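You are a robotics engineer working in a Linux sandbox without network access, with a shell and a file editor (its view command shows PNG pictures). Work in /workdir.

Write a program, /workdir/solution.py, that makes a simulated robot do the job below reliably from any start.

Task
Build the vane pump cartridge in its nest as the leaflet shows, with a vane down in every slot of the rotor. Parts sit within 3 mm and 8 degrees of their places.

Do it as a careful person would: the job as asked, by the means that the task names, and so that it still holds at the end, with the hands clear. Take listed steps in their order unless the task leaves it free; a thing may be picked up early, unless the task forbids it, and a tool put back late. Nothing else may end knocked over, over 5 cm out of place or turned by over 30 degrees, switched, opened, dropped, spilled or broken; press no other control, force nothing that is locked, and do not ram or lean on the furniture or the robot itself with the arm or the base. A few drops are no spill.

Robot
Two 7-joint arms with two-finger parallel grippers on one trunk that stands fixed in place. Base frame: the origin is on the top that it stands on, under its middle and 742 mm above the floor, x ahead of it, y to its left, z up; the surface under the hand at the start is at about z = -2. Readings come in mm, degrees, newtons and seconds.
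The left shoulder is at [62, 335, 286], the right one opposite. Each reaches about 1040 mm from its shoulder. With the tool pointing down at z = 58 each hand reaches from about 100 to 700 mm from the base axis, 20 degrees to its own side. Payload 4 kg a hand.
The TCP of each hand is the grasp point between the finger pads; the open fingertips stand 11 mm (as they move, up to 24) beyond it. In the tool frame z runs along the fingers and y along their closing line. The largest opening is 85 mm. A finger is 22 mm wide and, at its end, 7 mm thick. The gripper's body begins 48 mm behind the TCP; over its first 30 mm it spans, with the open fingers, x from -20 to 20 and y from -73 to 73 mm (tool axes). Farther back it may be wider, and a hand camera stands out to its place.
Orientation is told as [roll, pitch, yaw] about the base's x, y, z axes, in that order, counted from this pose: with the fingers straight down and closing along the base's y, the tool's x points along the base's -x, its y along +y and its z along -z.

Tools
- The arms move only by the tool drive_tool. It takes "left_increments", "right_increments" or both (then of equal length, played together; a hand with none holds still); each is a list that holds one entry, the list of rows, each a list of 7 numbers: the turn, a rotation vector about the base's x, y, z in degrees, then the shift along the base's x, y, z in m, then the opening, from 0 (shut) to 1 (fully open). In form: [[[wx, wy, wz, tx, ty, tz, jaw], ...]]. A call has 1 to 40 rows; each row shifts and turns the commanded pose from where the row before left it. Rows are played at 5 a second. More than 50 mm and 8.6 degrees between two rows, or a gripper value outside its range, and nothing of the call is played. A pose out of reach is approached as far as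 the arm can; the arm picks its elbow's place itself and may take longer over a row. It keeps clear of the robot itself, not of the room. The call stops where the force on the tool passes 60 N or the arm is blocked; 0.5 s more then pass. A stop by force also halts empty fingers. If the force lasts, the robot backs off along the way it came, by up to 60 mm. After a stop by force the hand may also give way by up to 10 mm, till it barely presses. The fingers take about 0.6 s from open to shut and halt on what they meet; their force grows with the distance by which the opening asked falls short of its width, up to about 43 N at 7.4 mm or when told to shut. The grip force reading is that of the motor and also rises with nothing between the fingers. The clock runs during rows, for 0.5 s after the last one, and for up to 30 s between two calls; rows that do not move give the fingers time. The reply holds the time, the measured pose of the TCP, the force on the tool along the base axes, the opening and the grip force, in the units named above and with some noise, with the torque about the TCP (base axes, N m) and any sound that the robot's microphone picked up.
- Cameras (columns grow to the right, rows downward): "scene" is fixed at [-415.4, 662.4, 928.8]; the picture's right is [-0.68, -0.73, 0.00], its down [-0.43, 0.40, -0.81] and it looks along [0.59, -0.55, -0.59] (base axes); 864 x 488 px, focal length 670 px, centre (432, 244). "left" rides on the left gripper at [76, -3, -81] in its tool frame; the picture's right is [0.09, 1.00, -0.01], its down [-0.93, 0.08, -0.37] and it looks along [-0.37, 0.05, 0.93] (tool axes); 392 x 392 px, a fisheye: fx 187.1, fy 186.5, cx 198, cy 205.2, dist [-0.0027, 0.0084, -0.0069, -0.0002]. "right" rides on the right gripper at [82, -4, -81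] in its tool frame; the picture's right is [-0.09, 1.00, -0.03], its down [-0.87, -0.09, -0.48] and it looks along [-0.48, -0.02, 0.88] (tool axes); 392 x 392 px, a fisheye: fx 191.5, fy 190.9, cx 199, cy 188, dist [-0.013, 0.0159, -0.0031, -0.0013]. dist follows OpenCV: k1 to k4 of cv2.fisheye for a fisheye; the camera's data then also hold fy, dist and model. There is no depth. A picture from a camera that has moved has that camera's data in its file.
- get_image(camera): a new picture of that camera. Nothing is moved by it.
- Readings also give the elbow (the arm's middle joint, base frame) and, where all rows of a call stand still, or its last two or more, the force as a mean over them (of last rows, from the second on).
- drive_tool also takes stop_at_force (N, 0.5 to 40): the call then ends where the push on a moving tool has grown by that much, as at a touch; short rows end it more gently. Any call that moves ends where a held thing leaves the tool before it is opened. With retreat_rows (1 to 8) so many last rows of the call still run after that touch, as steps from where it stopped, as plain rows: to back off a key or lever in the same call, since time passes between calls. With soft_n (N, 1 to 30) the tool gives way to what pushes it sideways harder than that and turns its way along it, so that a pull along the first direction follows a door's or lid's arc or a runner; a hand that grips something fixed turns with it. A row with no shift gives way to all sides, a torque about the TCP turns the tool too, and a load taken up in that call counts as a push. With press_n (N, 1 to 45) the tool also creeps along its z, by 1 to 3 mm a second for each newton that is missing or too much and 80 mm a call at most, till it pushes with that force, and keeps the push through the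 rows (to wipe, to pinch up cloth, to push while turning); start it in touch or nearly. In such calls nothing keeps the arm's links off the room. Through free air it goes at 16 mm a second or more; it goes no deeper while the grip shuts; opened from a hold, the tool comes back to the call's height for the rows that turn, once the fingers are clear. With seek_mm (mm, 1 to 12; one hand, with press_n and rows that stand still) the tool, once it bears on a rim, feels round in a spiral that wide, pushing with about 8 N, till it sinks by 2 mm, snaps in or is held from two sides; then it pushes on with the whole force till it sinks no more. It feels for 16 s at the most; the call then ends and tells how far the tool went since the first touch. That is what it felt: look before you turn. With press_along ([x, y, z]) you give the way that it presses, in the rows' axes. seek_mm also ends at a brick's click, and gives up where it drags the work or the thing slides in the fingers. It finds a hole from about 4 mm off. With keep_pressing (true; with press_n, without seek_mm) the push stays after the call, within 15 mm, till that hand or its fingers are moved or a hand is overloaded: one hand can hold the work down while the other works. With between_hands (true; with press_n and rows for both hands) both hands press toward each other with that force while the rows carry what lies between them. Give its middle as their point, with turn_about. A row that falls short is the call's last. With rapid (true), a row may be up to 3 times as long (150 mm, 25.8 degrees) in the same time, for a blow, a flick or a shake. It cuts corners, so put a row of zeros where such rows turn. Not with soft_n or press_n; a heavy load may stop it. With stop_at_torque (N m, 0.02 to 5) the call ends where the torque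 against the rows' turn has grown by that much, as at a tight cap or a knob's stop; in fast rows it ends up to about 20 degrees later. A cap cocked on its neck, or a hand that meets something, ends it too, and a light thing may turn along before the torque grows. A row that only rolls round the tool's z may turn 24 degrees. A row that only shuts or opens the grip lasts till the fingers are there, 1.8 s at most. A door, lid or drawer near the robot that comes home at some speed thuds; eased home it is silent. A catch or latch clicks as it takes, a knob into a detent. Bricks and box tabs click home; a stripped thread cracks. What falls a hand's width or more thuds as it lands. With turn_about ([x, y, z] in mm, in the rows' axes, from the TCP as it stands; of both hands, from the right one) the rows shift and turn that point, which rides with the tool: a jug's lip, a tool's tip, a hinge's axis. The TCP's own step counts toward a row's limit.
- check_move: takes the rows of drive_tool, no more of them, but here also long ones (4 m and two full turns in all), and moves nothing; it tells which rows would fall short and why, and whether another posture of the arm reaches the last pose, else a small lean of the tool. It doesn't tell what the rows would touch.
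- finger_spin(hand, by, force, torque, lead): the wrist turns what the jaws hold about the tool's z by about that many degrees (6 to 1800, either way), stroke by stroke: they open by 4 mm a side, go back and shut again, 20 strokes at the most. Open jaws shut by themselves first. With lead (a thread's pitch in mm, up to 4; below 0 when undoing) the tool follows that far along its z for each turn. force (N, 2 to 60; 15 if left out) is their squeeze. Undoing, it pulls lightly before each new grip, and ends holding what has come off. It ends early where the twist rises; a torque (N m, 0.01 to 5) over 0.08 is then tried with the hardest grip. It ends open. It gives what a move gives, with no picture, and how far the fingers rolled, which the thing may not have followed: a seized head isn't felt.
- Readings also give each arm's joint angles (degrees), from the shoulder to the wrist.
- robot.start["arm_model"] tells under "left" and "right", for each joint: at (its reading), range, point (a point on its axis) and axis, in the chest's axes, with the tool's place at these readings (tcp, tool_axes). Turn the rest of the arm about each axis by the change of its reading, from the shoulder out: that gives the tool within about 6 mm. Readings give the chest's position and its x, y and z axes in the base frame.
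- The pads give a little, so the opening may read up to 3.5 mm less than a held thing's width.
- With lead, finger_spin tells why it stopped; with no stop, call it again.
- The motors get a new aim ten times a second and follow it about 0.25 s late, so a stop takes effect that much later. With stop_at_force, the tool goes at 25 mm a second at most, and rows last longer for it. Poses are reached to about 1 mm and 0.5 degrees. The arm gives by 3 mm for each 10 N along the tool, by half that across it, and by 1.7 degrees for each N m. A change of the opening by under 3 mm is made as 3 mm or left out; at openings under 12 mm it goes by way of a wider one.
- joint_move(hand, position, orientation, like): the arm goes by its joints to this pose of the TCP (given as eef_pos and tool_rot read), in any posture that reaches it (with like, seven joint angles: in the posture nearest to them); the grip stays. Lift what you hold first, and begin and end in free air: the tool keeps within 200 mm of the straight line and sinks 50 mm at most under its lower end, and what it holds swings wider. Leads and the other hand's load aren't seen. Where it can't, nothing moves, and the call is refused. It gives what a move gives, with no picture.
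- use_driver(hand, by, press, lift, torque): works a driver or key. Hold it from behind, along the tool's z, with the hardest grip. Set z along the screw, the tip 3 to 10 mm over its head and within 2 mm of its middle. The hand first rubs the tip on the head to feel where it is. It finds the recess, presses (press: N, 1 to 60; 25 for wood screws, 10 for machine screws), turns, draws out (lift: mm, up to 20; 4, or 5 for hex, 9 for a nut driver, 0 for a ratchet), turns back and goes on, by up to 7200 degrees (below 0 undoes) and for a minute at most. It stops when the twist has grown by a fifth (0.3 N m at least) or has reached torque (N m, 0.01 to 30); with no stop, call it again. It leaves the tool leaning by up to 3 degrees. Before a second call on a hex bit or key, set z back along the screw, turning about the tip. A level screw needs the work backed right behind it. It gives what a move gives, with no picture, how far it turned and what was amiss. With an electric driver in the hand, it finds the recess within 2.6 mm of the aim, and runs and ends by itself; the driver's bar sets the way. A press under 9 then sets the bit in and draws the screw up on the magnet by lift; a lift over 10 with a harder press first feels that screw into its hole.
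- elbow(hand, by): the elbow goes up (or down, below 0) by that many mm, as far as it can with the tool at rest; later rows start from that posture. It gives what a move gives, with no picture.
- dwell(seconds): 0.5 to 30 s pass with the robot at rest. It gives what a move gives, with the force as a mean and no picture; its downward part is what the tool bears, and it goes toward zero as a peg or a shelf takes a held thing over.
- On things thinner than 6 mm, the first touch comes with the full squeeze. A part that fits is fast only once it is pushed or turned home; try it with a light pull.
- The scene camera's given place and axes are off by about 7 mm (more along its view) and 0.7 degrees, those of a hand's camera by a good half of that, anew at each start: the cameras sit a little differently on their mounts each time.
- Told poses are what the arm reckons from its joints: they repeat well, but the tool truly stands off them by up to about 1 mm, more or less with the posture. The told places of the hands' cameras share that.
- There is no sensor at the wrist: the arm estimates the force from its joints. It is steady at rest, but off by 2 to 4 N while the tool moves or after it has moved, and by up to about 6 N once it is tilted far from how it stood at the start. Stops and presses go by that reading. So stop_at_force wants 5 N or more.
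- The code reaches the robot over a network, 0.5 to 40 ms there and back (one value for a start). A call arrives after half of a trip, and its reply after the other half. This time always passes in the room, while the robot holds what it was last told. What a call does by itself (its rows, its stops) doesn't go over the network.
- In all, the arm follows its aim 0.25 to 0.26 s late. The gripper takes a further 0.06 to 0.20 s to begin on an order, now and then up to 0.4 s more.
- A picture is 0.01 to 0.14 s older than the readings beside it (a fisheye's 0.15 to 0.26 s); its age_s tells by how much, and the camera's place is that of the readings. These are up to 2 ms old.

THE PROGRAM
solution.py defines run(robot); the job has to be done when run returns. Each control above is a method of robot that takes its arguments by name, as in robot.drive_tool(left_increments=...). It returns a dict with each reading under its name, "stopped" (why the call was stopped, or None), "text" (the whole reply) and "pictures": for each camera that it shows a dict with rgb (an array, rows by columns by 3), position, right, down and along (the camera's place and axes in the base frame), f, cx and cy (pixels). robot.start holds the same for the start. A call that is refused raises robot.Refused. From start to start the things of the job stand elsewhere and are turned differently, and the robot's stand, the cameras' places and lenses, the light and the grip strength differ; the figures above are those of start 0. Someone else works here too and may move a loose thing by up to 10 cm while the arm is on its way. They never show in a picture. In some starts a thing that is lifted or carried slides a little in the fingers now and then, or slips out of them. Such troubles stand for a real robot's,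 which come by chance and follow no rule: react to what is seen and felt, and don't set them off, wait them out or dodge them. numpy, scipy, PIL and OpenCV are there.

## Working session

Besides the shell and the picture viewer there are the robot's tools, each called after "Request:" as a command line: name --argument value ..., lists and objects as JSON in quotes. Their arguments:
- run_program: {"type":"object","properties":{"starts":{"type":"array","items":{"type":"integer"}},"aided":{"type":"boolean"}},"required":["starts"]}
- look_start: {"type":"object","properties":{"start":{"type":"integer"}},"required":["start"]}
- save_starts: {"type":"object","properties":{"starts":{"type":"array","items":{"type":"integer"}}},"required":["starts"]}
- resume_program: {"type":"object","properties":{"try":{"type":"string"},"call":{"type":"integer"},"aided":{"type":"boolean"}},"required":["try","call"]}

Start 0 reads:
time: 0.0
left_eef_pos: [454.6, 70.7, 260.0]
left_tool_rot: [-0.1, 0.0, 0.1]
left_wrist_force: [0.0, 0.0, 0.0]
left_moment: [0.0, 0.0, 0.0]
left_opening: 85.2
left_gripper_force: 0.1
left_joint angles: [20.0, 26.0, -20.2, 83.5, 9.1, 72.0, 138.8]
left_elbow: [232.8, 273.2, 665.0]
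right_eef_pos: [526.5, -377.2, 267.2]
right_tool_rot: [0.0, 0.0, 0.0]
right_wrist_force: [0.0, 0.0, 0.0]
right_moment: [0.0, 0.0, 0.0]
right_opening: 85.2
right_gripper_force: 0.0
right_joint angles: [32.8, 34.2, 65.9, 85.3, -31.3, 80.8, -145.6]
right_elbow: [268.0, -207.0, 631.1]
chest position: [0.0, -0.1, 285.8]
chest axes: [[1.0, 0.0002, 0.0], [-0.0002, 1.0, 0.0], [0.0, 0.0, 1.0]]
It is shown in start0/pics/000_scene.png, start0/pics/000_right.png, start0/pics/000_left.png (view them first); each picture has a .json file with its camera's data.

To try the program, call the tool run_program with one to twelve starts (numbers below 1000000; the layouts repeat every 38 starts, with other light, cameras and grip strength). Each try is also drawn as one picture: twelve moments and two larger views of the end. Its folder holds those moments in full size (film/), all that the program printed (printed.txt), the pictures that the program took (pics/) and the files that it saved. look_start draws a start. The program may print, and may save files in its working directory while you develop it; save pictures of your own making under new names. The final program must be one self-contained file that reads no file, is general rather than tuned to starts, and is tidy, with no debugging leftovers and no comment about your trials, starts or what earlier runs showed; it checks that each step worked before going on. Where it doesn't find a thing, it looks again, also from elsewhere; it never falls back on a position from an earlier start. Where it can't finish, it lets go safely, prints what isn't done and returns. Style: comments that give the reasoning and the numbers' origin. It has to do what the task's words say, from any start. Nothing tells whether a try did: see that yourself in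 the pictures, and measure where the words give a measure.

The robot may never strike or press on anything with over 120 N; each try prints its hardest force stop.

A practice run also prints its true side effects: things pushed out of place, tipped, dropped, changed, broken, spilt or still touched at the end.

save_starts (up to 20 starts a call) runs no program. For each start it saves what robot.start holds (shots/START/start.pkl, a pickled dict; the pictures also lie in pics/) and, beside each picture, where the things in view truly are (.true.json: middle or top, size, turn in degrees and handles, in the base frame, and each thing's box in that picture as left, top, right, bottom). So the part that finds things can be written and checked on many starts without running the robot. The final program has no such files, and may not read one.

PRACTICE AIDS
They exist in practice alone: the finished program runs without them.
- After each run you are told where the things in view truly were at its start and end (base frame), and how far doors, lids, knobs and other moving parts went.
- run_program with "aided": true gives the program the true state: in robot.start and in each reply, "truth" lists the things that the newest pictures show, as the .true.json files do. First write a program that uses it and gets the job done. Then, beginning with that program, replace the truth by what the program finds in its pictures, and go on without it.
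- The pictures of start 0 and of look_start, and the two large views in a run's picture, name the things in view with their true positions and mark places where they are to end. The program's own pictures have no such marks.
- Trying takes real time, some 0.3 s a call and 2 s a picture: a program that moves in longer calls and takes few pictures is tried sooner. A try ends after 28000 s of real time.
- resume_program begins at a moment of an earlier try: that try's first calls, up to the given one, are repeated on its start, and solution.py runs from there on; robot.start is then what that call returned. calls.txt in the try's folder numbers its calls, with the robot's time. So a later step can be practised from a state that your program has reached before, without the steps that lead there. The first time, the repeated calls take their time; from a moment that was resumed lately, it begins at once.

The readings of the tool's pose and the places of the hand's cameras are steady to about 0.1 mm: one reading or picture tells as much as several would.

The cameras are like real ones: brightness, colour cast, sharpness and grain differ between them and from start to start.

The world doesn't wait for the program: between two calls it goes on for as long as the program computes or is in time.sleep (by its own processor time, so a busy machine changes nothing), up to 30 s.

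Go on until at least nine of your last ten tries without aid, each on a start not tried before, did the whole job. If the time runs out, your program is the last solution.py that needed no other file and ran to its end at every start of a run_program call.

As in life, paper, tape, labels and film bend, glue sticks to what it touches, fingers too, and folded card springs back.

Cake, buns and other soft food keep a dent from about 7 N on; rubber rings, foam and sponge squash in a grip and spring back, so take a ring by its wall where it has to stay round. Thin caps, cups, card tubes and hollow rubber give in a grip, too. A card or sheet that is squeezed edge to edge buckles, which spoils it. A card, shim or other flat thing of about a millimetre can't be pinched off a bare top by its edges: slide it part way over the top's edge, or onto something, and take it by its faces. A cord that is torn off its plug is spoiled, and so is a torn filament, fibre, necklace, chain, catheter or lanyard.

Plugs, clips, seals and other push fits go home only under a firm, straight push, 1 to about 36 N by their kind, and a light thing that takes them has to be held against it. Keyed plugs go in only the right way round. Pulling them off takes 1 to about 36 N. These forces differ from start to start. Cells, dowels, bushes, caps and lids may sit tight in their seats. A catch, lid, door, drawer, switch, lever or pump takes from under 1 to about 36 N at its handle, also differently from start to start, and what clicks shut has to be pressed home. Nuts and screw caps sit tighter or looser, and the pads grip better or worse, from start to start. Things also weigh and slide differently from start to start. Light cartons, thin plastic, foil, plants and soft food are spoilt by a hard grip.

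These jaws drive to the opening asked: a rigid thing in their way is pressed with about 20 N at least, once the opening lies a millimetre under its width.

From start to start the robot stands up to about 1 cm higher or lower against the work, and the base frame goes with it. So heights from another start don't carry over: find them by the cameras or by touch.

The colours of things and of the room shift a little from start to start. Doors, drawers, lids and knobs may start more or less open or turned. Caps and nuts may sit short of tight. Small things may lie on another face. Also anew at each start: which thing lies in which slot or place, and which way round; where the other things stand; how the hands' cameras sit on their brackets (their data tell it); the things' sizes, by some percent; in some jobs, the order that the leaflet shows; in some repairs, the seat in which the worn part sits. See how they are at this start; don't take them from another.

```bash
cd /workdir; ls -laR . | head -50; cat start0/pics/*.json; nproc; python3 -V
```

```text
.:
total 16
drwxr-xr-x  4 agent agent 4096 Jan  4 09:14 .
drwxr-xr-x 22 root  root  4096 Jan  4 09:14 ..
drwxr-xr-x  2 agent agent 4096 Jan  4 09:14 pics
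drwxr-xr-x  3 agent agent 4096 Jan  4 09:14 start0

./pics:
total 8
drwxr-xr-x 2 agent agent 4096 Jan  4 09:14 .
drwxr-xr-x 4 agent agent 4096 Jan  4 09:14 ..

./start0:
total 12
drwxr-xr-x 3 agent agent 4096 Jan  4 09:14 .
drwxr-xr-x 4 agent agent 4096 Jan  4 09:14 ..
drwxr-xr-x 2 agent agent 4096 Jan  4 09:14 pics

./start0/pics:
total 1068
drwxr-xr-x 2 agent agent   4096 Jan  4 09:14 .
drwxr-xr-x 3 agent agent   4096 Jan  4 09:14 ..
-rw-r--r-- 1 agent agent    270 Jan  1  1970 000_left.json
-rw-r--r-- 1 agent agent 222588 Jan  1  1970 000_left.png
-rw-r--r-- 1 agent agent    273 Jan  1  1970 000_right.json
-rw-r--r-- 1 agent agent 237561 Jan  1  1970 000_right.png
-rw-r--r-- 1 agent agent    197 Jan  1  1970 000_scene.json
-rw-r--r-- 1 agent agent 608932 Jan  1  1970 000_scene.png
{"position": [379.3, 68.6, 340.5], "right": [-0.0928, 0.9957, 0.0121], "down": [0.9254, 0.0818, 0.37], "along": [0.3674, 0.0454, -0.9289], "f": 187.1, "cx": 198.0, "cy": 205.2, "fy": 186.5, "dist": [-0.0027, 0.0084, -0.0069, -0.0002], "model": "fisheye", "age_s": 0.187}{"position": [443.6, -380.4, 347.8], "right": [0.0893, 0.9956, 0.0287], "down": [0.8735, -0.0922, 0.478], "along": [0.4786, -0.0177, -0.8779], "f": 191.5, "cx": 199.0, "cy": 188.0, "fy": 190.9, "dist": [-0.013, 0.0159, -0.0031, -0.0013], "model": "fisheye", "age_s": 0.237}{"position": [-415.4, 662.4, 928.8], "right": [-0.6839, -0.7296, 0.0], "down": [-0.4314, 0.4044, -0.8064], "along": [0.5884, -0.5515, -0.5913], "f": 670.4, "cx": 432.0, "cy": 244.0, "age_s": 0.044}2
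Python 3.13.15
```

View /workdir/start0/pics/000_scene.png

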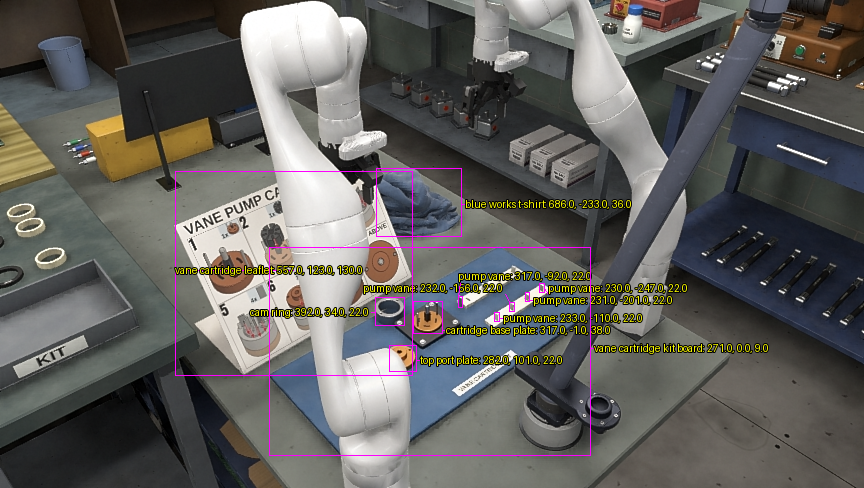

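View /workdir/start0/pics/000_right.png

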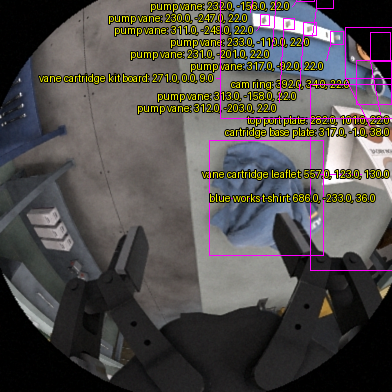

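View /workdir/start0/pics/000_left.png

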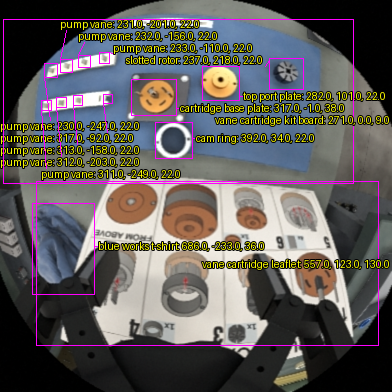

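Request:
save_starts --starts '[0,1,2,3,4,5,6,7,8,9,10,11,12,13,14,15,16,17,18,19]'

```text
shots/0: start.pkl, pics/000_scene.true.json, pics/000_right.true.json, pics/000_left.true.json
shots/1: start.pkl, pics/000_scene.true.json, pics/000_right.true.json, pics/000_left.true.json
shots/2: start.pkl, pics/000_scene.true.json, pics/000_right.true.json, pics/000_left.true.json
shots/3: start.pkl, pics/000_scene.true.json, pics/000_right.true.json, pics/000_left.true.json
shots/4: start.pkl, pics/000_scene.true.json, pics/000_right.true.json, pics/000_left.true.json
shots/5: start.pkl, pics/000_scene.true.json, pics/000_right.true.json, pics/000_left.true.json
shots/6: start.pkl, pics/000_scene.true.json, pics/000_right.true.json, pics/000_left.true.json
shots/7: start.pkl, pics/000_scene.true.json, pics/000_right.true.json, pics/000_left.true.json
shots/8: start.pkl, pics/000_scene.true.json, pics/000_right.true.json, pics/000_left.true.json
shots/9: start.pkl, pics/000_scene.true.json, pics/000_right.true.json, pics/000_left.true.json
shots/10: start.pkl, pics/000_scene.true.json, pics/000_right.true.json, pics/000_left.true.json
shots/11: start.pkl, pics/000_scene.true.json, pics/000_right.true.json, pics/000_left.true.json
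shots/12: start.pkl, pics/000_scene.true.json, pics/000_right.true.json, pics/000_left.true.json
shots/13: start.pkl, pics/000_scene.true.json, pics/000_right.true.json, pics/000_left.true.json
shots/14: start.pkl, pics/000_scene.true.json, pics/000_right.true.json, pics/000_left.true.json
shots/15: start.pkl, pics/000_scene.true.json, pics/000_right.true.json, pics/000_left.true.json
shots/16: start.pkl, pics/000_scene.true.json, pics/000_right.true.json, pics/000_left.true.json
shots/17: start.pkl, pics/000_scene.true.json, pics/000_right.true.json, pics/000_left.true.json
shots/18: start.pkl, pics/000_scene.true.json, pics/000_right.true.json, pics/000_left.true.json
shots/19: start.pkl, pics/000_scene.true.json, pics/000_right.true.json, pics/000_left.true.json
```

Request:
look_start --start 1

```text
time: 0.0
left_eef_pos: [447.9, 105.6, 279.7]
left_tool_rot: [0.0, -0.1, 0.0]
left_wrist_force: [0.0, 0.0, 0.0]
left_moment: [0.0, 0.0, 0.0]
left_opening: 85.2
left_gripper_force: 0.0
left_joint angles: [8.2, 23.8, -32.4, 85.5, 13.0, 74.4, 138.2]
left_elbow: [226.0, 313.2, 671.8]
right_eef_pos: [485.9, -243.1, 277.8]
right_tool_rot: [0.0, 0.0, 0.0]
right_wrist_force: [0.0, 0.0, 0.0]
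right_moment: [0.0, 0.0, 0.0]
right_opening: 85.2
right_gripper_force: 0.0
right_joint angles: [-20.6, 25.8, -48.2, 88.0, 19.7, 75.0, 150.2]
right_elbow: [224.9, -400.0, 667.0]
chest position: [-0.1, 0.0, 285.8]
chest axes: [[1.0, 0.0002, 0.0], [-0.0002, 1.0, 0.0], [0.0, 0.0, 1.0]]
pictures: runs/002_start1/pics/000_scene.png, runs/002_start1/pics/000_right.png, runs/002_start1/pics/000_left.png
```

```bash
cd /workdir; ls shots/0/pics; cat shots/0/pics/000_left.true.json; echo; cat shots/0/pics/000_scene.true.json; python3 -c "
import pickle
d=pickle.load(open('shots/0/start.pkl','rb'))
for k,v in d.items():
    if k!='pictures': print(k,v)
print({k:{a:(b.shape if a=='rgb' else b) for a,b in v.items()} for k,v in d['pictures'].items()})
"
```

```text
000_left.json
000_left.png
000_left.true.json
000_right.json
000_right.png
000_right.true.json
000_scene.json
000_scene.png
000_scene.true.json
{"time_s": 0.0, "things": [{"name": "slotted rotor", "centre": [237.0, 218.0, 22.0], "size": [40.0, 40.0, 24.0], "yaw": -176.0, "tilt": 0, "foot_top_z": [10.0, 34.0], "box": [269, 58, 303, 89]}, {"name": "cam ring", "centre": [392.0, 34.0, 22.0], "size": [59.0, 59.0, 24.0], "yaw": -80.0, "tilt": 0, "foot_top_z": [10.0, 34.0], "box": [155, 122, 192, 158]}, {"name": "pump vane", "centre": [233.0, -110.0, 22.0], "size": [10.0, 3.0, 24.0], "yaw": -177.0, "tilt": 0, "foot_top_z": [10.0, 34.0], "box": [99, 52, 109, 63]}, {"name": "pump vane", "centre": [232.0, -156.0, 22.0], "size": [10.0, 3.0, 24.0], "yaw": 178.0, "tilt": 0, "foot_top_z": [10.0, 34.0], "box": [78, 55, 90, 67]}, {"name": "pump vane", "centre": [231.0, -201.0, 22.0], "size": [10.0, 3.0, 24.0], "yaw": -4.0, "tilt": 0, "foot_top_z": [10.0, 34.0], "box": [60, 59, 72, 72]}, {"name": "pump vane", "centre": [230.0, -247.0, 22.0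], "size": [10.0, 3.0, 24.0], "yaw": 179.0, "tilt": 0, "foot_top_z": [10.0, 34.0], "box": [44, 63, 57, 77]}, {"name": "pump vane", "centre": [317.0, -92.0, 22.0], "size": [10.0, 3.0, 24.0], "yaw": -1.0, "tilt": 0, "foot_top_z": [10.0, 34.0], "box": [103, 94, 112, 103]}, {"name": "pump vane", "centre": [313.0, -158.0, 22.0], "size": [10.0, 3.0, 24.0], "yaw": 179.0, "tilt": 0, "foot_top_z": [10.0, 34.0], "box": [73, 95, 82, 105]}, {"name": "pump vane", "centre": [312.0, -203.0, 22.0], "size": [10.0, 3.0, 24.0], "yaw": 179.0, "tilt": 0, "foot_top_z": [10.0, 34.0], "box": [56, 97, 66, 107]}, {"name": "pump vane", "centre": [311.0, -249.0, 22.0], "size": [10.0, 3.0, 24.0], "yaw": -178.0, "tilt": 0, "foot_top_z": [10.0, 34.0], "box": [41, 100, 51, 110]}, {"name": "top port plate", "centre": [282.0, 101.0, 22.0], "size": [59.0, 59.0, 24.0], "yaw": -90.0, "tilt": 0, "foot_top_z": [10.0, 34.0], "box": [202, 66, 239, 100]}, {"name": "vane cartridge leaflet", "centre": [557.0, 123.0, 130.0], "size": [420.0, 193.0, 265.0], "yaw": -89.0, "tilt": 0, "foot_top_z": [-2.0, 263.0], "box": [36, 181, 378, 345]}, {"name": "cartridge base plate", "centre": [317.0, -1.0, 38.0], "size": [59.0, 59.0, 57.0], "yaw": -91.0, "tilt": 0, "foot_top_z": [10.0, 67.0], "box": [131, 79, 176, 115]}, {"name": "blue works t-shirt", "centre": [686.0, -233.0, 36.0], "corners": [[807.0, -194.0, 44.0], [694.0, -90.0, 1.0], [552.0, -328.0, 10.0], [728.0, -369.0, 3.0]], "top_z": 110.0, "own_corners": [[627.0, -352.0, -1.0], [662.0, -277.0, -1.0], [752.0, -255.0, -1.0], [556.0, -298.0, -1.0]], "lies_open": 0.14, "neck": [711.0, -115.0, -1.0], "box": [32, 203, 94, 294]}, {"name": "vane cartridge kit board", "centre": [271.0, 0.0, 9.0], "size": [607.0, 283.0, 22.0], "yaw": -91.0, "tilt": 0, "foot_top_z": [-2.0, 20.0],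 "box": [3, 19, 353, 183]}]}
{"time_s": 0.0, "things": [{"name": "slotted rotor", "centre": [237.0, 218.0, 22.0], "size": [40.0, 40.0, 24.0], "yaw": -176.0, "tilt": 0, "foot_top_z": [10.0, 34.0]}, {"name": "cam ring", "centre": [392.0, 34.0, 22.0], "size": [59.0, 59.0, 24.0], "yaw": -80.0, "tilt": 0, "foot_top_z": [10.0, 34.0], "box": [375, 297, 404, 325]}, {"name": "pump vane", "centre": [233.0, -110.0, 22.0], "size": [10.0, 3.0, 24.0], "yaw": -177.0, "tilt": 0, "foot_top_z": [10.0, 34.0], "box": [494, 312, 499, 321]}, {"name": "pump vane", "centre": [232.0, -156.0, 22.0], "size": [10.0, 3.0, 24.0], "yaw": 178.0, "tilt": 0, "foot_top_z": [10.0, 34.0], "box": [509, 302, 514, 311]}, {"name": "pump vane", "centre": [231.0, -201.0, 22.0], "size": [10.0, 3.0, 24.0], "yaw": -4.0, "tilt": 0, "foot_top_z": [10.0, 34.0], "box": [525, 292, 529, 301]}, {"name": "pump vane", "centre": [230.0, -247.0, 22.0], "size": [10.0, 3.0, 24.0], "yaw": 179.0, "tilt": 0, "foot_top_z": [10.0, 34.0], "box": [539, 283, 544, 292]}, {"name": "pump vane", "centre": [317.0, -92.0, 22.0], "size": [10.0, 3.0, 24.0], "yaw": -1.0, "tilt": 0, "foot_top_z": [10.0, 34.0], "box": [458, 296, 462, 307]}, {"name": "pump vane", "centre": [313.0, -158.0, 22.0], "size": [10.0, 3.0, 24.0], "yaw": 179.0, "tilt": 0, "foot_top_z": [10.0, 34.0]}, {"name": "pump vane", "centre": [312.0, -203.0, 22.0], "size": [10.0, 3.0, 24.0], "yaw": 179.0, "tilt": 0, "foot_top_z": [10.0, 34.0]}, {"name": "pump vane", "centre": [311.0, -249.0, 22.0], "size": [10.0, 3.0, 24.0], "yaw": -178.0, "tilt": 0, "foot_top_z": [10.0, 34.0]}, {"name": "top port plate", "centre": [282.0, 101.0, 22.0], "size": [59.0, 59.0, 24.0], "yaw": -90.0, "tilt": 0, "foot_top_z": [10.0, 34.0], "box": [389, 345, 416, 371]}, {"name": "vane cartridge leaflet", "centre":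 [557.0, 123.0, 130.0], "size": [420.0, 193.0, 265.0], "yaw": -89.0, "tilt": 0, "foot_top_z": [-2.0, 263.0], "box": [175, 171, 412, 375]}, {"name": "cartridge base plate", "centre": [317.0, -1.0, 38.0], "size": [59.0, 59.0, 57.0], "yaw": -91.0, "tilt": 0, "foot_top_z": [10.0, 67.0], "box": [413, 301, 442, 333]}, {"name": "blue works t-shirt", "centre": [686.0, -233.0, 36.0], "corners": [[807.0, -194.0, 44.0], [694.0, -90.0, 1.0], [552.0, -328.0, 10.0], [728.0, -369.0, 3.0]], "top_z": 110.0, "own_corners": [[627.0, -352.0, -1.0], [662.0, -277.0, -1.0], [752.0, -255.0, -1.0], [556.0, -298.0, -1.0]], "lies_open": 0.14, "neck": [711.0, -115.0, -1.0], "box": [376, 168, 461, 236]}, {"name": "vane cartridge kit board", "centre": [271.0, 0.0, 9.0], "size": [607.0, 283.0, 22.0], "yaw": -91.0, "tilt": 0, "foot_top_z": [-2.0, 20.0], "box": [269, 247, 590, 455]}]}stopped None
text time: 0.0
left_eef_pos: [454.6, 70.7, 260.0]
left_tool_rot: [-0.1, 0.0, 0.1]
left_wrist_force: [0.0, 0.0, 0.0]
left_moment: [0.0, 0.0, 0.0]
left_opening: 85.2
left_gripper_force: 0.1
left_joint angles: [20.0, 26.0, -20.2, 83.5, 9.1, 72.0, 138.8]
left_elbow: [232.8, 273.2, 665.0]
right_eef_pos: [526.5, -377.2, 267.2]
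right_tool_rot: [0.0, 0.0, 0.0]
right_wrist_force: [0.0, 0.0, 0.0]
right_moment: [0.0, 0.0, 0.0]
right_opening: 85.2
right_gripper_force: 0.0
right_joint angles: [32.8, 34.2, 65.9, 85.3, -31.3, 80.8, -145.6]
right_elbow: [268.0, -207.0, 631.1]
chest position: [0.0, -0.1, 285.8]
chest axes: [[1.0, 0.0002, 0.0], [-0.0002, 1.0, 0.0], [0.0, 0.0, 1.0]]
time 0.0
left_eef_pos [454.6, 70.7, 260.0]
left_tool_rot [-0.1, 0.0, 0.1]
left_wrist_force [0.0, 0.0, 0.0]
left_moment [0.0, 0.0, 0.0]
left_opening 85.2
left_gripper_force 0.1
left_joint angles [20.0, 26.0, -20.2, 83.5, 9.1, 72.0, 138.8]
left_elbow [232.8, 273.2, 665.0]
right_eef_pos [526.5, -377.2, 267.2]
right_tool_rot [0.0, 0.0, 0.0]
right_wrist_force [0.0, 0.0, 0.0]
right_moment [0.0, 0.0, 0.0]
right_opening 85.2
right_gripper_force 0.0
right_joint angles [32.8, 34.2, 65.9, 85.3, -31.3, 80.8, -145.6]
right_elbow [268.0, -207.0, 631.1]
chest position [0.0, -0.1, 285.8]
chest axes [[1.0, 0.0002, 0.0], [-0.0002, 1.0, 0.0], [0.0, 0.0, 1.0]]
arm_model {'left': {'at': [19.97, 25.99, -20.24, 83.53, 9.14, 72.05, 138.77], 'range': [[-175.0, 175.0], [-126.0, 126.0], [-175.0, 175.0], [2.0, 145.0], [-175.0, 175.0], [-117.0, 117.0], [-175.0, 175.0]], 'point': [[60.0, 330.0, -128.3], [61.8, 335.1, 0.0], [150.7, 309.6, 189.1], [233.4, 273.1, 379.2], [378.9, 137.7, 316.1], [454.7, 71.2, 283.6], [454.6, 70.9, 116.1]], 'axis': [[0.0, 0.0, -1.0], [0.3416, 0.9399, 0.0], [0.4119, -0.1497, 0.8989], [0.6127, 0.7756, -0.1516], [0.7166, -0.6262, -0.3072], [0.6579, 0.7531, -0.0005], [0.0005, -0.0011, -1.0]], 'slides': [False, False, False, False, False, False, False], 'tcp': [454.7, 70.7, -25.9], 'tool_axes': [[-1.0, -0.0015, -0.0005], [-0.0015, 1.0, -0.0011], [0.0005, -0.0011, -1.0]]}, 'right': {'at': [32.79, 34.21, 65.91, 85.28, -31.31, 80.76, -145.59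], 'range': [[-175.0, 175.0], [-126.0, 126.0], [-175.0, 175.0], [2.0, 145.0], [-175.0, 175.0], [-117.0, 117.0], [-175.0, 175.0]], 'point': [[60.0, -330.0, -128.3], [62.9, -334.5, 0.0], [165.8, -275.8, 174.0], [267.8, -207.0, 344.7], [440.2, -318.4, 308.0], [526.6, -377.3, 291.0], [526.7, -377.2, 123.5]], 'axis': [[0.0, 0.0, 1.0], [-0.5416, 0.8406, 0.0], [-0.4726, -0.3045, -0.827], [0.4136, 0.752, -0.5132], [-0.8144, 0.5576, 0.1607], [0.5649, 0.8252, -0.0003], [0.0003, 0.0002, 1.0]], 'slides': [False, False, False, False, False, False, False], 'tcp': [526.6, -377.2, -18.5], 'tool_axes': [[-1.0, -0.0003, 0.0003], [-0.0003, 1.0, -0.0002], [-0.0003, -0.0002, -1.0]]}}
{'scene': {'position': array([-415.4,  662.4,  928.8]), 'right': array([-0.6839, -0.7296,  0.    ]), 'down': array([-0.4314,  0.4044, -0.8064]), 'along': array([ 0.5884, -0.5515, -0.5913]), 'f': 670.4, 'cx': 432.0, 'cy': 244.0, 'age_s': 0.044, 'rgb': (488, 864, 3)}, 'right': {'position': array([ 443.6, -380.4,  347.8]), 'right': array([0.0893, 0.9956, 0.0287]), 'down': array([ 0.8735, -0.0922,  0.478 ]), 'along': array([ 0.4786, -0.0177, -0.8779]), 'f': 191.5, 'cx': 199.0, 'cy': 188.0, 'fy': 190.9, 'dist': array([-0.013 ,  0.0159, -0.0031, -0.0013]), 'model': 'fisheye', 'age_s': 0.237, 'rgb': (392, 392, 3)}, 'left': {'position': array([379.3,  68.6, 340.5]), 'right': array([-0.0928,  0.9957,  0.0121]), 'down': array([0.9254, 0.0818, 0.37  ]), 'along': array([ 0.3674,  0.0454, -0.9289]), 'f': 187.1, 'cx': 198.0, 'cy': 205.2, 'fy': 186.5, 'dist': array([-0.0027,  0.0084, -0.0069, -0.0002]), 'model': 'fisheye', 'age_s': 0.187, 'rgb': (392, 392, 3)}}
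```

View /workdir/runs/002_start1/pics/000_scene.png

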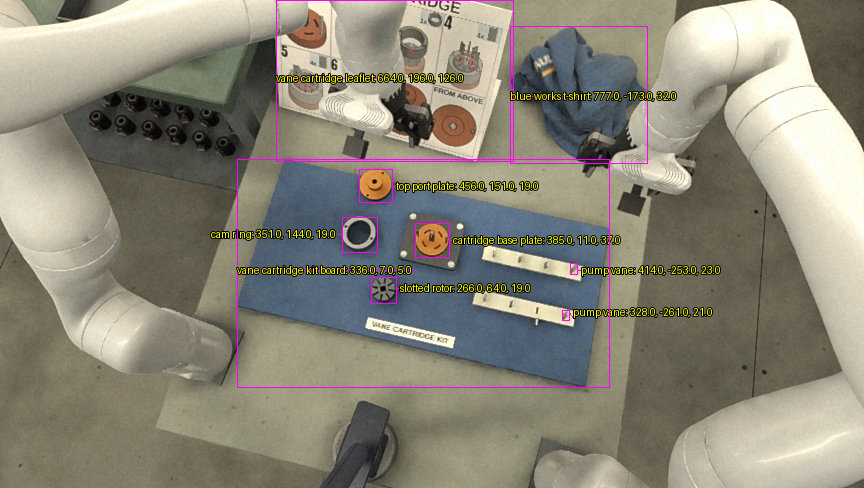

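Request:
save_starts --starts '[20,21,22,23,24,25,26,27,28,29,30,31,32,33,34,35,36,37]'

```text
shots/20: start.pkl, pics/000_scene.true.json, pics/000_right.true.json, pics/000_left.true.json
shots/21: start.pkl, pics/000_scene.true.json, pics/000_right.true.json, pics/000_left.true.json
shots/22: start.pkl, pics/000_scene.true.json, pics/000_right.true.json, pics/000_left.true.json
shots/23: start.pkl, pics/000_scene.true.json, pics/000_right.true.json, pics/000_left.true.json
shots/24: start.pkl, pics/000_scene.true.json, pics/000_right.true.json, pics/000_left.true.json
shots/25: start.pkl, pics/000_scene.true.json, pics/000_right.true.json, pics/000_left.true.json
shots/26: start.pkl, pics/000_scene.true.json, pics/000_right.true.json, pics/000_left.true.json
shots/27: start.pkl, pics/000_scene.true.json, pics/000_right.true.json, pics/000_left.true.json
shots/28: start.pkl, pics/000_scene.true.json, pics/000_right.true.json, pics/000_left.true.json
shots/29: start.pkl, pics/000_scene.true.json, pics/000_right.true.json, pics/000_left.true.json
shots/30: start.pkl, pics/000_scene.true.json, pics/000_right.true.json, pics/000_left.true.json
shots/31: start.pkl, pics/000_scene.true.json, pics/000_right.true.json, pics/000_left.true.json
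shots/32: start.pkl, pics/000_scene.true.json, pics/000_right.true.json, pics/000_left.true.json
shots/33: start.pkl, pics/000_scene.true.json, pics/000_right.true.json, pics/000_left.true.json
shots/34: start.pkl, pics/000_scene.true.json, pics/000_right.true.json, pics/000_left.true.json
shots/35: start.pkl, pics/000_scene.true.json, pics/000_right.true.json, pics/000_left.true.json
shots/36: start.pkl, pics/000_scene.true.json, pics/000_right.true.json, pics/000_left.true.json
shots/37: start.pkl, pics/000_scene.true.json, pics/000_right.true.json, pics/000_left.true.json
```

```bash
cd /workdir; cat > survey.py <<'E'
import json,pickle,numpy as np
for s in range(38):
    d=pickle.load(open(f'shots/{s}/start.pkl','rb'))
    th={}
    allt=[]
    for c in ('scene','left','right'):
        for t in json.load(open(f'shots/{s}/pics/000_{c}.true.json'))['things']:
            k=(t['name'],tuple(t.get('centre',t.get('top',[]))))
            th[k]=t
    print('==',s,'L',d['left_eef_pos'],'R',d['right_eef_pos'],'cam',d['pictures']['scene']['position'],d['pictures']['scene']['f'])
    v=[]
    for k,t in th.items():
        if t['name']=='pump vane': v.append((t['centre'],t['yaw'],t['tilt'],t['size']))
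        else: print('   ',t['name'],t.get('centre'),t.get('size'),t.get('yaw'),t.get('tilt'),t.get('foot_top_z'))
    print('    vanes',len(v),v[0][3],[(int(a[0][0]),int(a[0][1]),int(a[0][2]),int(a[1]),a[2]) for a in v])
E
python3 survey.py | head -150
```

```text
== 0 L [454.6, 70.7, 260.0] R [526.5, -377.2, 267.2] cam [-415.4  662.4  928.8] 670.4
    slotted rotor [237.0, 218.0, 22.0] [40.0, 40.0, 24.0] -176.0 0 [10.0, 34.0]
    cam ring [392.0, 34.0, 22.0] [59.0, 59.0, 24.0] -80.0 0 [10.0, 34.0]
    top port plate [282.0, 101.0, 22.0] [59.0, 59.0, 24.0] -90.0 0 [10.0, 34.0]
    vane cartridge leaflet [557.0, 123.0, 130.0] [420.0, 193.0, 265.0] -89.0 0 [-2.0, 263.0]
    cartridge base plate [317.0, -1.0, 38.0] [59.0, 59.0, 57.0] -91.0 0 [10.0, 67.0]
    blue works t-shirt [686.0, -233.0, 36.0] None None None None
    vane cartridge kit board [271.0, 0.0, 9.0] [607.0, 283.0, 22.0] -91.0 0 [-2.0, 20.0]
    vanes 8 [10.0, 3.0, 24.0] [(233, -110, 22, -177, 0), (232, -156, 22, 178, 0), (231, -201, 22, -4, 0), (230, -247, 22, 179, 0), (317, -92, 22, -1, 0), (313, -158, 22, 179, 0), (312, -203, 22, 179, 0), (311, -249, 22, -178, 0)]
== 1 L [447.9, 105.6, 279.7] R [485.9, -243.1, 277.8] cam [  86.4  -93.7 1036.2] 568.2
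    slotted rotor [266.0, 64.0, 19.0] [43.0, 43.0, 26.0] 120.0 0 [6.0, 32.0]
    cam ring [351.0, 144.0, 19.0] [63.0, 63.0, 26.0] 83.0 0 [6.0, 32.0]
    top port plate [456.0, 151.0, 19.0] [63.0, 63.0, 26.0] 168.0 0 [6.0, 32.0]
    cartridge base plate [385.0, 11.0, 37.0] [63.0, 63.0, 60.0] -84.0 0 [6.0, 67.0]
    vane cartridge leaflet [664.0, 196.0, 126.0] [420.0, 193.0, 265.0] -88.0 0 [-7.0, 259.0]
    vane cartridge kit board [336.0, 7.0, 5.0] [647.0, 302.0, 24.0] -84.0 0 [-7.0, 17.0]
    blue works t-shirt [777.0, -173.0, 32.0] None None None None
    vanes 8 [11.0, 3.0, 25.0] [(311, -115, 19, 6, 0), (316, -164, 19, 6, 7), (297, -215, 19, -169, 0), (328, -261, 21, 7, 15), (396, -107, 19, 5, 0), (401, -156, 19, 6, 7), (406, -204, 19, 6, 7), (414, -253, 23, 9, 20)]
== 2 L [453.3, 75.0, 340.4] R [522.7, -388.5, 283.4] cam [  14.5  -21.4 1045.6] 573.7
    slotted rotor [205.0, 56.0, 21.0] [38.0, 38.0, 23.0] -6.0 0 [10.0, 32.0]
    cam ring [362.0, 48.0, 21.0] [55.0, 55.0, 23.0] 129.0 0 [10.0, 32.0]
    top port plate [360.0, 196.0, 21.0] [55.0, 55.0, 23.0] 83.0 0 [10.0, 32.0]
    vane cartridge leaflet [540.0, 78.0, 131.0] [420.0, 193.0, 265.0] -96.0 0 [-2.0, 263.0]
    blue works t-shirt [640.0, -262.0, 37.0] None None None None
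    cartridge base plate [286.0, -4.0, 36.0] [55.0, 55.0, 53.0] -95.0 0 [10.0, 63.0]
    vane cartridge kit board [243.0, 0.0, 9.0] [571.0, 267.0, 21.0] -95.0 0 [-2.0, 19.0]
    vanes 8 [10.0, 2.0, 22.0] [(200, -101, 21, 175, 0), (214, -139, 21, 169, 0), (192, -186, 21, -1, 0), (188, -229, 21, -6, 0), (276, -108, 21, 175, 0), (272, -151, 21, -8, 0), (268, -193, 21, 175, 0), (264, -236, 21, 175, 0)]
== 3 L [536.9, 82.5, 299.7] R [443.1, -314.2, 311.7] cam [  98.9  -92.5 1000.5] 500.1
    slotted rotor [352.0, 240.0, 21.0] [39.0, 39.0, 23.0] 9.0 0 [10.0, 33.0]
    cam ring [432.0, 44.0, 21.0] [57.0, 57.0, 23.0] -20.0 0 [10.0, 33.0]
    top port plate [377.0, 143.0, 21.0] [57.0, 57.0, 23.0] -33.0 0 [10.0, 33.0]
    vane cartridge leaflet [687.0, 83.0, 130.0] [420.0, 193.0, 265.0] -88.0 0 [-2.0, 263.0]
    cartridge base plate [354.0, -35.0, 37.0] [57.0, 57.0, 55.0] -97.0 0 [10.0, 64.0]
    blue works t-shirt [701.0, -300.0, 37.0] None None None None
    vane cartridge kit board [310.0, -30.0, 9.0] [587.0, 274.0, 22.0] -97.0 0 [-2.0, 19.0]
    vanes 8 [10.0, 3.0, 23.0] [(263, -133, 21, 174, 0), (258, -176, 21, -10, 0), (228, -217, 21, -6, 0), (248, -264, 21, 173, 0), (341, -142, 21, 173, 0), (336, -185, 21, 176, 0), (331, -229, 21, 173, 0), (326, -273, 21, 173, 0)]
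== 4 L [363.6, 95.0, 353.4] R [480.9, -252.9, 297.7] cam [-68.6 -59.8 978.7] 629.0
    slotted rotor [363.0, 224.0, 21.0] [40.0, 40.0, 24.0] -75.0 0 [9.0, 33.0]
    cam ring [407.0, 59.0, 21.0] [59.0, 59.0, 24.0] -113.0 0 [9.0, 34.0]
    top port plate [411.0, 139.0, 21.0] [59.0, 59.0, 24.0] -25.0 0 [9.0, 34.0]
    blue works t-shirt [693.0, -232.0, 36.0] None None None None
    vane cartridge leaflet [585.0, 134.0, 130.0] [420.0, 193.0, 265.0] -89.0 0 [-3.0, 262.0]
    cartridge base plate [316.0, -12.0, 38.0] [59.0, 59.0, 57.0] -89.0 0 [9.0, 66.0]
    vane cartridge kit board [271.0, -13.0, 8.0] [610.0, 285.0, 22.0] -89.0 0 [-3.0, 19.0]
    vanes 6 [10.0, 3.0, 24.0] [(236, -125, 21, 0, 0), (237, -171, 21, -179, 0), (237, -216, 21, -179, 0), (214, -258, 21, 178, 0), (317, -124, 21, -179, 0), (318, -170, 21, 1, 0)]
== 5 L [449.6, 96.1, 294.3] R [382.1, -255.6, 342.1] cam [  62.7   18.9 1013.9] 583.5
    slotted rotor [361.0, 233.0, 23.0] [40.0, 40.0, 24.0] -13.0 0 [11.0, 35.0]
    cam ring [265.0, 76.0, 23.0] [58.0, 58.0, 24.0] -119.0 0 [11.0, 35.0]
    top port plate [303.0, 186.0, 23.0] [58.0, 58.0, 24.0] -8.0 0 [11.0, 35.0]
    vane cartridge leaflet [643.0, 105.0, 131.0] [420.0, 193.0, 265.0] -91.0 0 [-1.0, 264.0]
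    cartridge base plate [321.0, -13.0, 39.0] [58.0, 58.0, 56.0] -96.0 0 [11.0, 67.0]
    vane cartridge kit board [276.0, -8.0, 10.0] [602.0, 281.0, 22.0] -96.0 0 [-1.0, 21.0]
    blue works t-shirt [671.0, -274.0, 38.0] None None None None
    vanes 8 [10.0, 3.0, 24.0] [(229, -114, 23, -7, 0), (244, -149, 23, 170, 0), (220, -204, 23, 174, 0), (235, -250, 23, 165, 0), (309, -122, 23, 174, 0), (304, -167, 23, 175, 0), (300, -212, 23, 174, 0), (295, -257, 23, 174, 0)]
== 6 L [542.6, -36.3, 304.0] R [438.2, -552.5, 260.9] cam [ 858.1 -655.6 1029. ] 586.2
    slotted rotor [361.0, -708.0, 20.0] [42.0, 42.0, 26.0] -18.0 0 [7.0, 33.0]
    cam ring [377.0, -556.0, 20.0] [62.0, 62.0, 26.0] 36.0 0 [7.0, 33.0]
    top port plate [436.0, -456.0, 20.0] [62.0, 62.0, 26.0] -58.0 0 [7.0, 33.0]
    cartridge base plate [520.0, -484.0, 37.0] [62.0, 62.0, 60.0] 50.0 0 [7.0, 67.0]
    vane cartridge kit board [556.0, -516.0, 6.0] [643.0, 300.0, 24.0] 50.0 0 [-6.0, 18.0]
    vane cartridge leaflet [208.0, -422.0, 127.0] [420.0, 193.0, 265.0] 54.0 0 [-6.0, 259.0]
    blue works t-shirt [378.0, -74.0, 33.0] None None None None
    vanes 3 [11.0, 3.0, 25.0] [(755, -338, 20, 140, 6), (657, -319, 21, 141, 13), (689, -283, 20, 140, 6)]
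== 7 L [367.5, 79.4, 328.7] R [422.7, -341.9, 322.9] cam [-78.2 -16.2 991. ] 670.4
    slotted rotor [253.0, 241.0, 21.0] [39.0, 39.0, 23.0] -69.0 0 [9.0, 32.0]
    cam ring [335.0, 79.0, 21.0] [56.0, 56.0, 23.0] 44.0 0 [9.0, 32.0]
    top port plate [411.0, -72.0, 21.0] [56.0, 56.0, 23.0] 13.0 0 [9.0, 32.0]
    cartridge base plate [332.0, -20.0, 36.0] [56.0, 56.0, 54.0] -89.0 0 [9.0, 64.0]
    vane cartridge leaflet [602.0, 117.0, 130.0] [420.0, 193.0, 265.0] -90.0 0 [-3.0, 263.0]
    vane cartridge kit board [288.0, -20.0, 8.0] [584.0, 272.0, 21.0] -89.0 0 [-3.0, 19.0]
    blue works t-shirt [711.0, -238.0, 36.0] None None None None
    vanes 6 [10.0, 3.0, 23.0] [(233, -164, 21, -177, 0), (236, -225, 21, -7, 0), (257, -259, 21, 1, 0), (311, -115, 21, 164, 0), (316, -205, 21, 175, 0), (313, -269, 21, -173, 0)]
== 8 L [436.3, 145.4, 350.9] R [458.4, -292.7, 342.3] cam [  71.1 -129.8 1006.9] 565.8
    slotted rotor [274.0, 187.0, 21.0] [41.0, 41.0, 25.0] -152.0 0 [9.0, 34.0]
    cam ring [428.0, 70.0, 21.0] [61.0, 61.0, 25.0] -17.0 0 [9.0, 34.0]
    top port plate [400.0, 182.0, 21.0] [61.0, 61.0, 25.0] 71.0 0 [9.0, 34.0]
    vane cartridge leaflet [630.0, 94.0, 129.0] [420.0, 193.0, 265.0] -95.0 0 [-4.0, 261.0]
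    cartridge base plate [347.0, -19.0, 38.0] [61.0, 61.0, 59.0] -97.0 0 [9.0, 67.0]
    blue works t-shirt [691.0, -286.0, 35.0] None None None None
    vane cartridge kit board [300.0, -14.0, 8.0] [628.0, 293.0, 23.0] -97.0 0 [-4.0, 19.0]
    vanes 8 [11.0, 3.0, 25.0] [(250, -124, 21, 173, 0), (244, -171, 21, 170, 0), (263, -212, 21, -171, 0), (233, -264, 21, 176, 0), (354, -127, 21, 161, 0), (305, -173, 21, 176, 0), (322, -227, 21, 173, 0), (316, -274, 21, 173, 0)]
== 9 L [437.5, 143.3, 292.8] R [515.6, -348.3, 279.5] cam [  -7.4 -109.2 1038.3] 608.3
    slotted rotor [276.0, 161.0, 14.0] [38.0, 38.0, 23.0] 130.0 0 [2.0, 25.0]
    cam ring [444.0, 100.0, 9.0] [55.0, 55.0, 23.0] -67.0 15 [-11.0, 29.0]
    top port plate [448.0, -36.0, 11.0] [55.0, 55.0, 23.0] 15.0 22 [-11.0, 34.0]
    vane cartridge leaflet [599.0, 210.0, 124.0] [420.0, 193.0, 265.0] -88.0 0 [-9.0, 256.0]
    cartridge base plate [341.0, 23.0, 29.0] [55.0, 55.0, 53.0] -83.0 0 [2.0, 56.0]
    vane cartridge kit board [299.0, 18.0, 1.0] [572.0, 267.0, 21.0] -83.0 0 [-9.0, 12.0]
    blue works t-shirt [742.0, -154.0, 30.0] None None None None
    vanes 8 [10.0, 2.0, 23.0] [(278, -90, 14, -175, 0), (283, -133, 14, -172, 0), (288, -175, 14, -173, 0), (293, -218, 14, -176, 0), (353, -81, 14, -173, 0), (358, -124, 14, -173, 0), (364, -166, 14, -173, 0), (369, -209, 14, -173, 0)]
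== 10 L [368.5, 76.5, 322.3] R [445.2, -311.7, 273.3] cam [-82.8  28.6 974.9] 670.4
    slotted rotor [231.0, 200.0, 22.0] [37.0, 37.0, 22.0] -138.0 0 [11.0, 33.0]
    cam ring [348.0, 237.0, 22.0] [54.0, 54.0, 22.0] -98.0 0 [11.0, 33.0]
    top port plate [407.0, -112.0, 22.0] [54.0, 54.0, 22.0] 76.0 0 [11.0, 33.0]
    cartridge base plate [329.0, 37.0, 37.0] [54.0, 54.0, 52.0] -83.0 0 [11.0, 63.0]
    vane cartridge kit board [288.0, 33.0, 10.0] [556.0, 260.0, 20.0] -83.0 0 [0.0, 20.0]
    vane cartridge leaflet [563.0, 206.0, 132.0] [420.0, 193.0, 265.0] -75.0 0 [0.0, 265.0]
    blue works t-shirt [731.0, -141.0, 38.0] None None None None
    vanes 7 [9.0, 2.0, 22.0] [(267, -72, 22, -173, 0), (272, -114, 22, -173, 0), (277, -155, 22, -173, 0), (282, -197, 22, -173, 0), (324, -69, 22, -156, 0), (346, -105, 22, -173, 0), (326, -132, 22, -178, 0)]
== 11 L [438.6, 139.6, 248.1] R [541.0, -370.1, 270.4] cam [ -23.8  -14.8 1049.8] 632.8
    slotted rotor [241.0, 150.0, 17.0] [38.0, 38.0, 23.0] 57.0 0 [5.0, 28.0]
    cam ring [322.0, 179.0, 17.0] [56.0, 56.0, 23.0] 60.0 0 [5.0, 28.0]
    top port plate [452.0, 27.0, 5.0] [56.0, 56.0, 23.0] 171.0 0 [-6.0, 17.0]
    vane cartridge leaflet [614.0, 232.0, 126.0] [420.0, 193.0, 265.0] -82.0 0 [-6.0, 259.0]
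    cartridge base plate [327.0, 33.0, 32.0] [56.0, 56.0, 54.0] -84.0 0 [5.0, 60.0]
    vane cartridge kit board [284.0, 29.0, 4.0] [582.0, 272.0, 21.0] -84.0 0 [-6.0, 15.0]
    blue works t-shirt [725.0, -150.0, 32.0] None None None None
    vanes 8 [10.0, 3.0, 23.0] [(261, -81, 17, 2, 0), (266, -124, 17, -175, 0), (270, -168, 17, -174, 0), (275, -211, 17, 9, 0), (338, -73, 17, 5, 0), (361, -110, 17, 173, 0), (347, -160, 17, -174, 0), (369, -202, 17, -173, 0)]
== 12 L [450.4, 94.1, 253.0] R [463.5, -284.5, 285.9] cam [ 166.6  -84.2 1013.4] 468.9
    slotted rotor [274.0, 60.0, 22.0] [40.0, 40.0, 24.0] 170.0 0 [10.0, 34.0]
    cam ring [468.0, 70.0, 17.0] [59.0, 59.0, 24.0] -115.0 16 [-4.0, 39.0]
    top port plate [345.0, 207.0, 22.0] [59.0, 59.0, 24.0] 148.0 0 [10.0, 35.0]
    vane cartridge leaflet [671.0, 99.0, 131.0] [420.0, 193.0, 265.0] -88.0 0 [-2.0, 263.0]
    cartridge base plate [343.0, -17.0, 39.0] [59.0, 59.0, 57.0] -96.0 0 [10.0, 67.0]
    vane cartridge kit board [297.0, -12.0, 9.0] [607.0, 283.0, 22.0] -96.0 0 [-2.0, 20.0]
    blue works t-shirt [691.0, -280.0, 37.0] None None None None
    vanes 8 [10.0, 3.0, 24.0] [(250, -118, 22, 174, 0), (245, -164, 22, 174, 0), (240, -209, 22, 174, 0), (235, -254, 22, 174, 0), (350, -119, 22, 169, 0), (325, -172, 22, -9, 0), (320, -218, 22, 171, 0), (294, -265, 22, 162, 0)]
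== 13 L [476.2, 263.6, 338.7] R [434.9, -149.6, 277.8] cam [ 894.1   58.3 1006.9] 538.6
    slotted rotor [746.0, -175.0, 17.0] [39.0, 39.0, 23.0] -89.0 0 [5.0, 29.0]
    cam ring [567.0, 12.0, 15.0] [57.0, 57.0, 24.0] -162.0 24 [-9.0, 40.0]
    top port plate [739.0, -81.0, 17.0] [57.0, 57.0, 24.0] 29.0 0 [5.0, 29.0]
    vane cartridge leaflet [390.0, -140.0, 126.0] [420.0, 193.0, 265.0] 97.0 0 [-6.0, 259.0]
    blue works t-shirt [267.0, 233.0, 32.0] None None None None
    cartridge base plate [663.0, 47.0, 33.0] [57.0, 57.0, 55.0] 96.0 0 [5.0, 60.0]
    46 mm guide ring [230.0, -518.0, 162.0] [53.0, 53.0, 16.0] 96.0 0 [154.0, 170.0]
    vane cartridge kit board [707.0, 51.0, 4.0] [588.0, 275.0, 22.0] 96.0 0 [-6.0, 15.0]
    grey tray [437.0, -578.0, 177.0] [261.0, 166.0, 46.0] 96.0 0 [154.0, 200.0]Traceback (most recent call last):
  File "/workdir/survey.py", line 15, in <module>
    print('    vanes',len(v),v[0][3],[(int(a[0][0]),int(a[0][1]),int(a[0][2]),int(a[1]),a[2]) for a in v])
                             ~^^^
IndexError: list index out of range
```

```bash
cd /workdir; mkdir -p v; python3 -c "
from PIL import Image
for n,r in enumerate([range(0,12),range(12,24),range(24,36)]):
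    M=Image.new('RGB',(3*648,4*366))
    for i,s in enumerate(r):
        M.paste(Image.open(f'shots/{s}/pics/000_scene.png').resize((648,366)),((i%3)*648,(i//3)*366))
    M.save(f'v/sc{n}.png')
M=Image.new('RGB',(5*392,4*392))
for i in range(20):
    M.paste(Image.open(f'shots/{i}/pics/000_left.png'),((i%5)*392,(i//5)*392))
M.save('v/left0.png')
"
```

```text
(no output)
```

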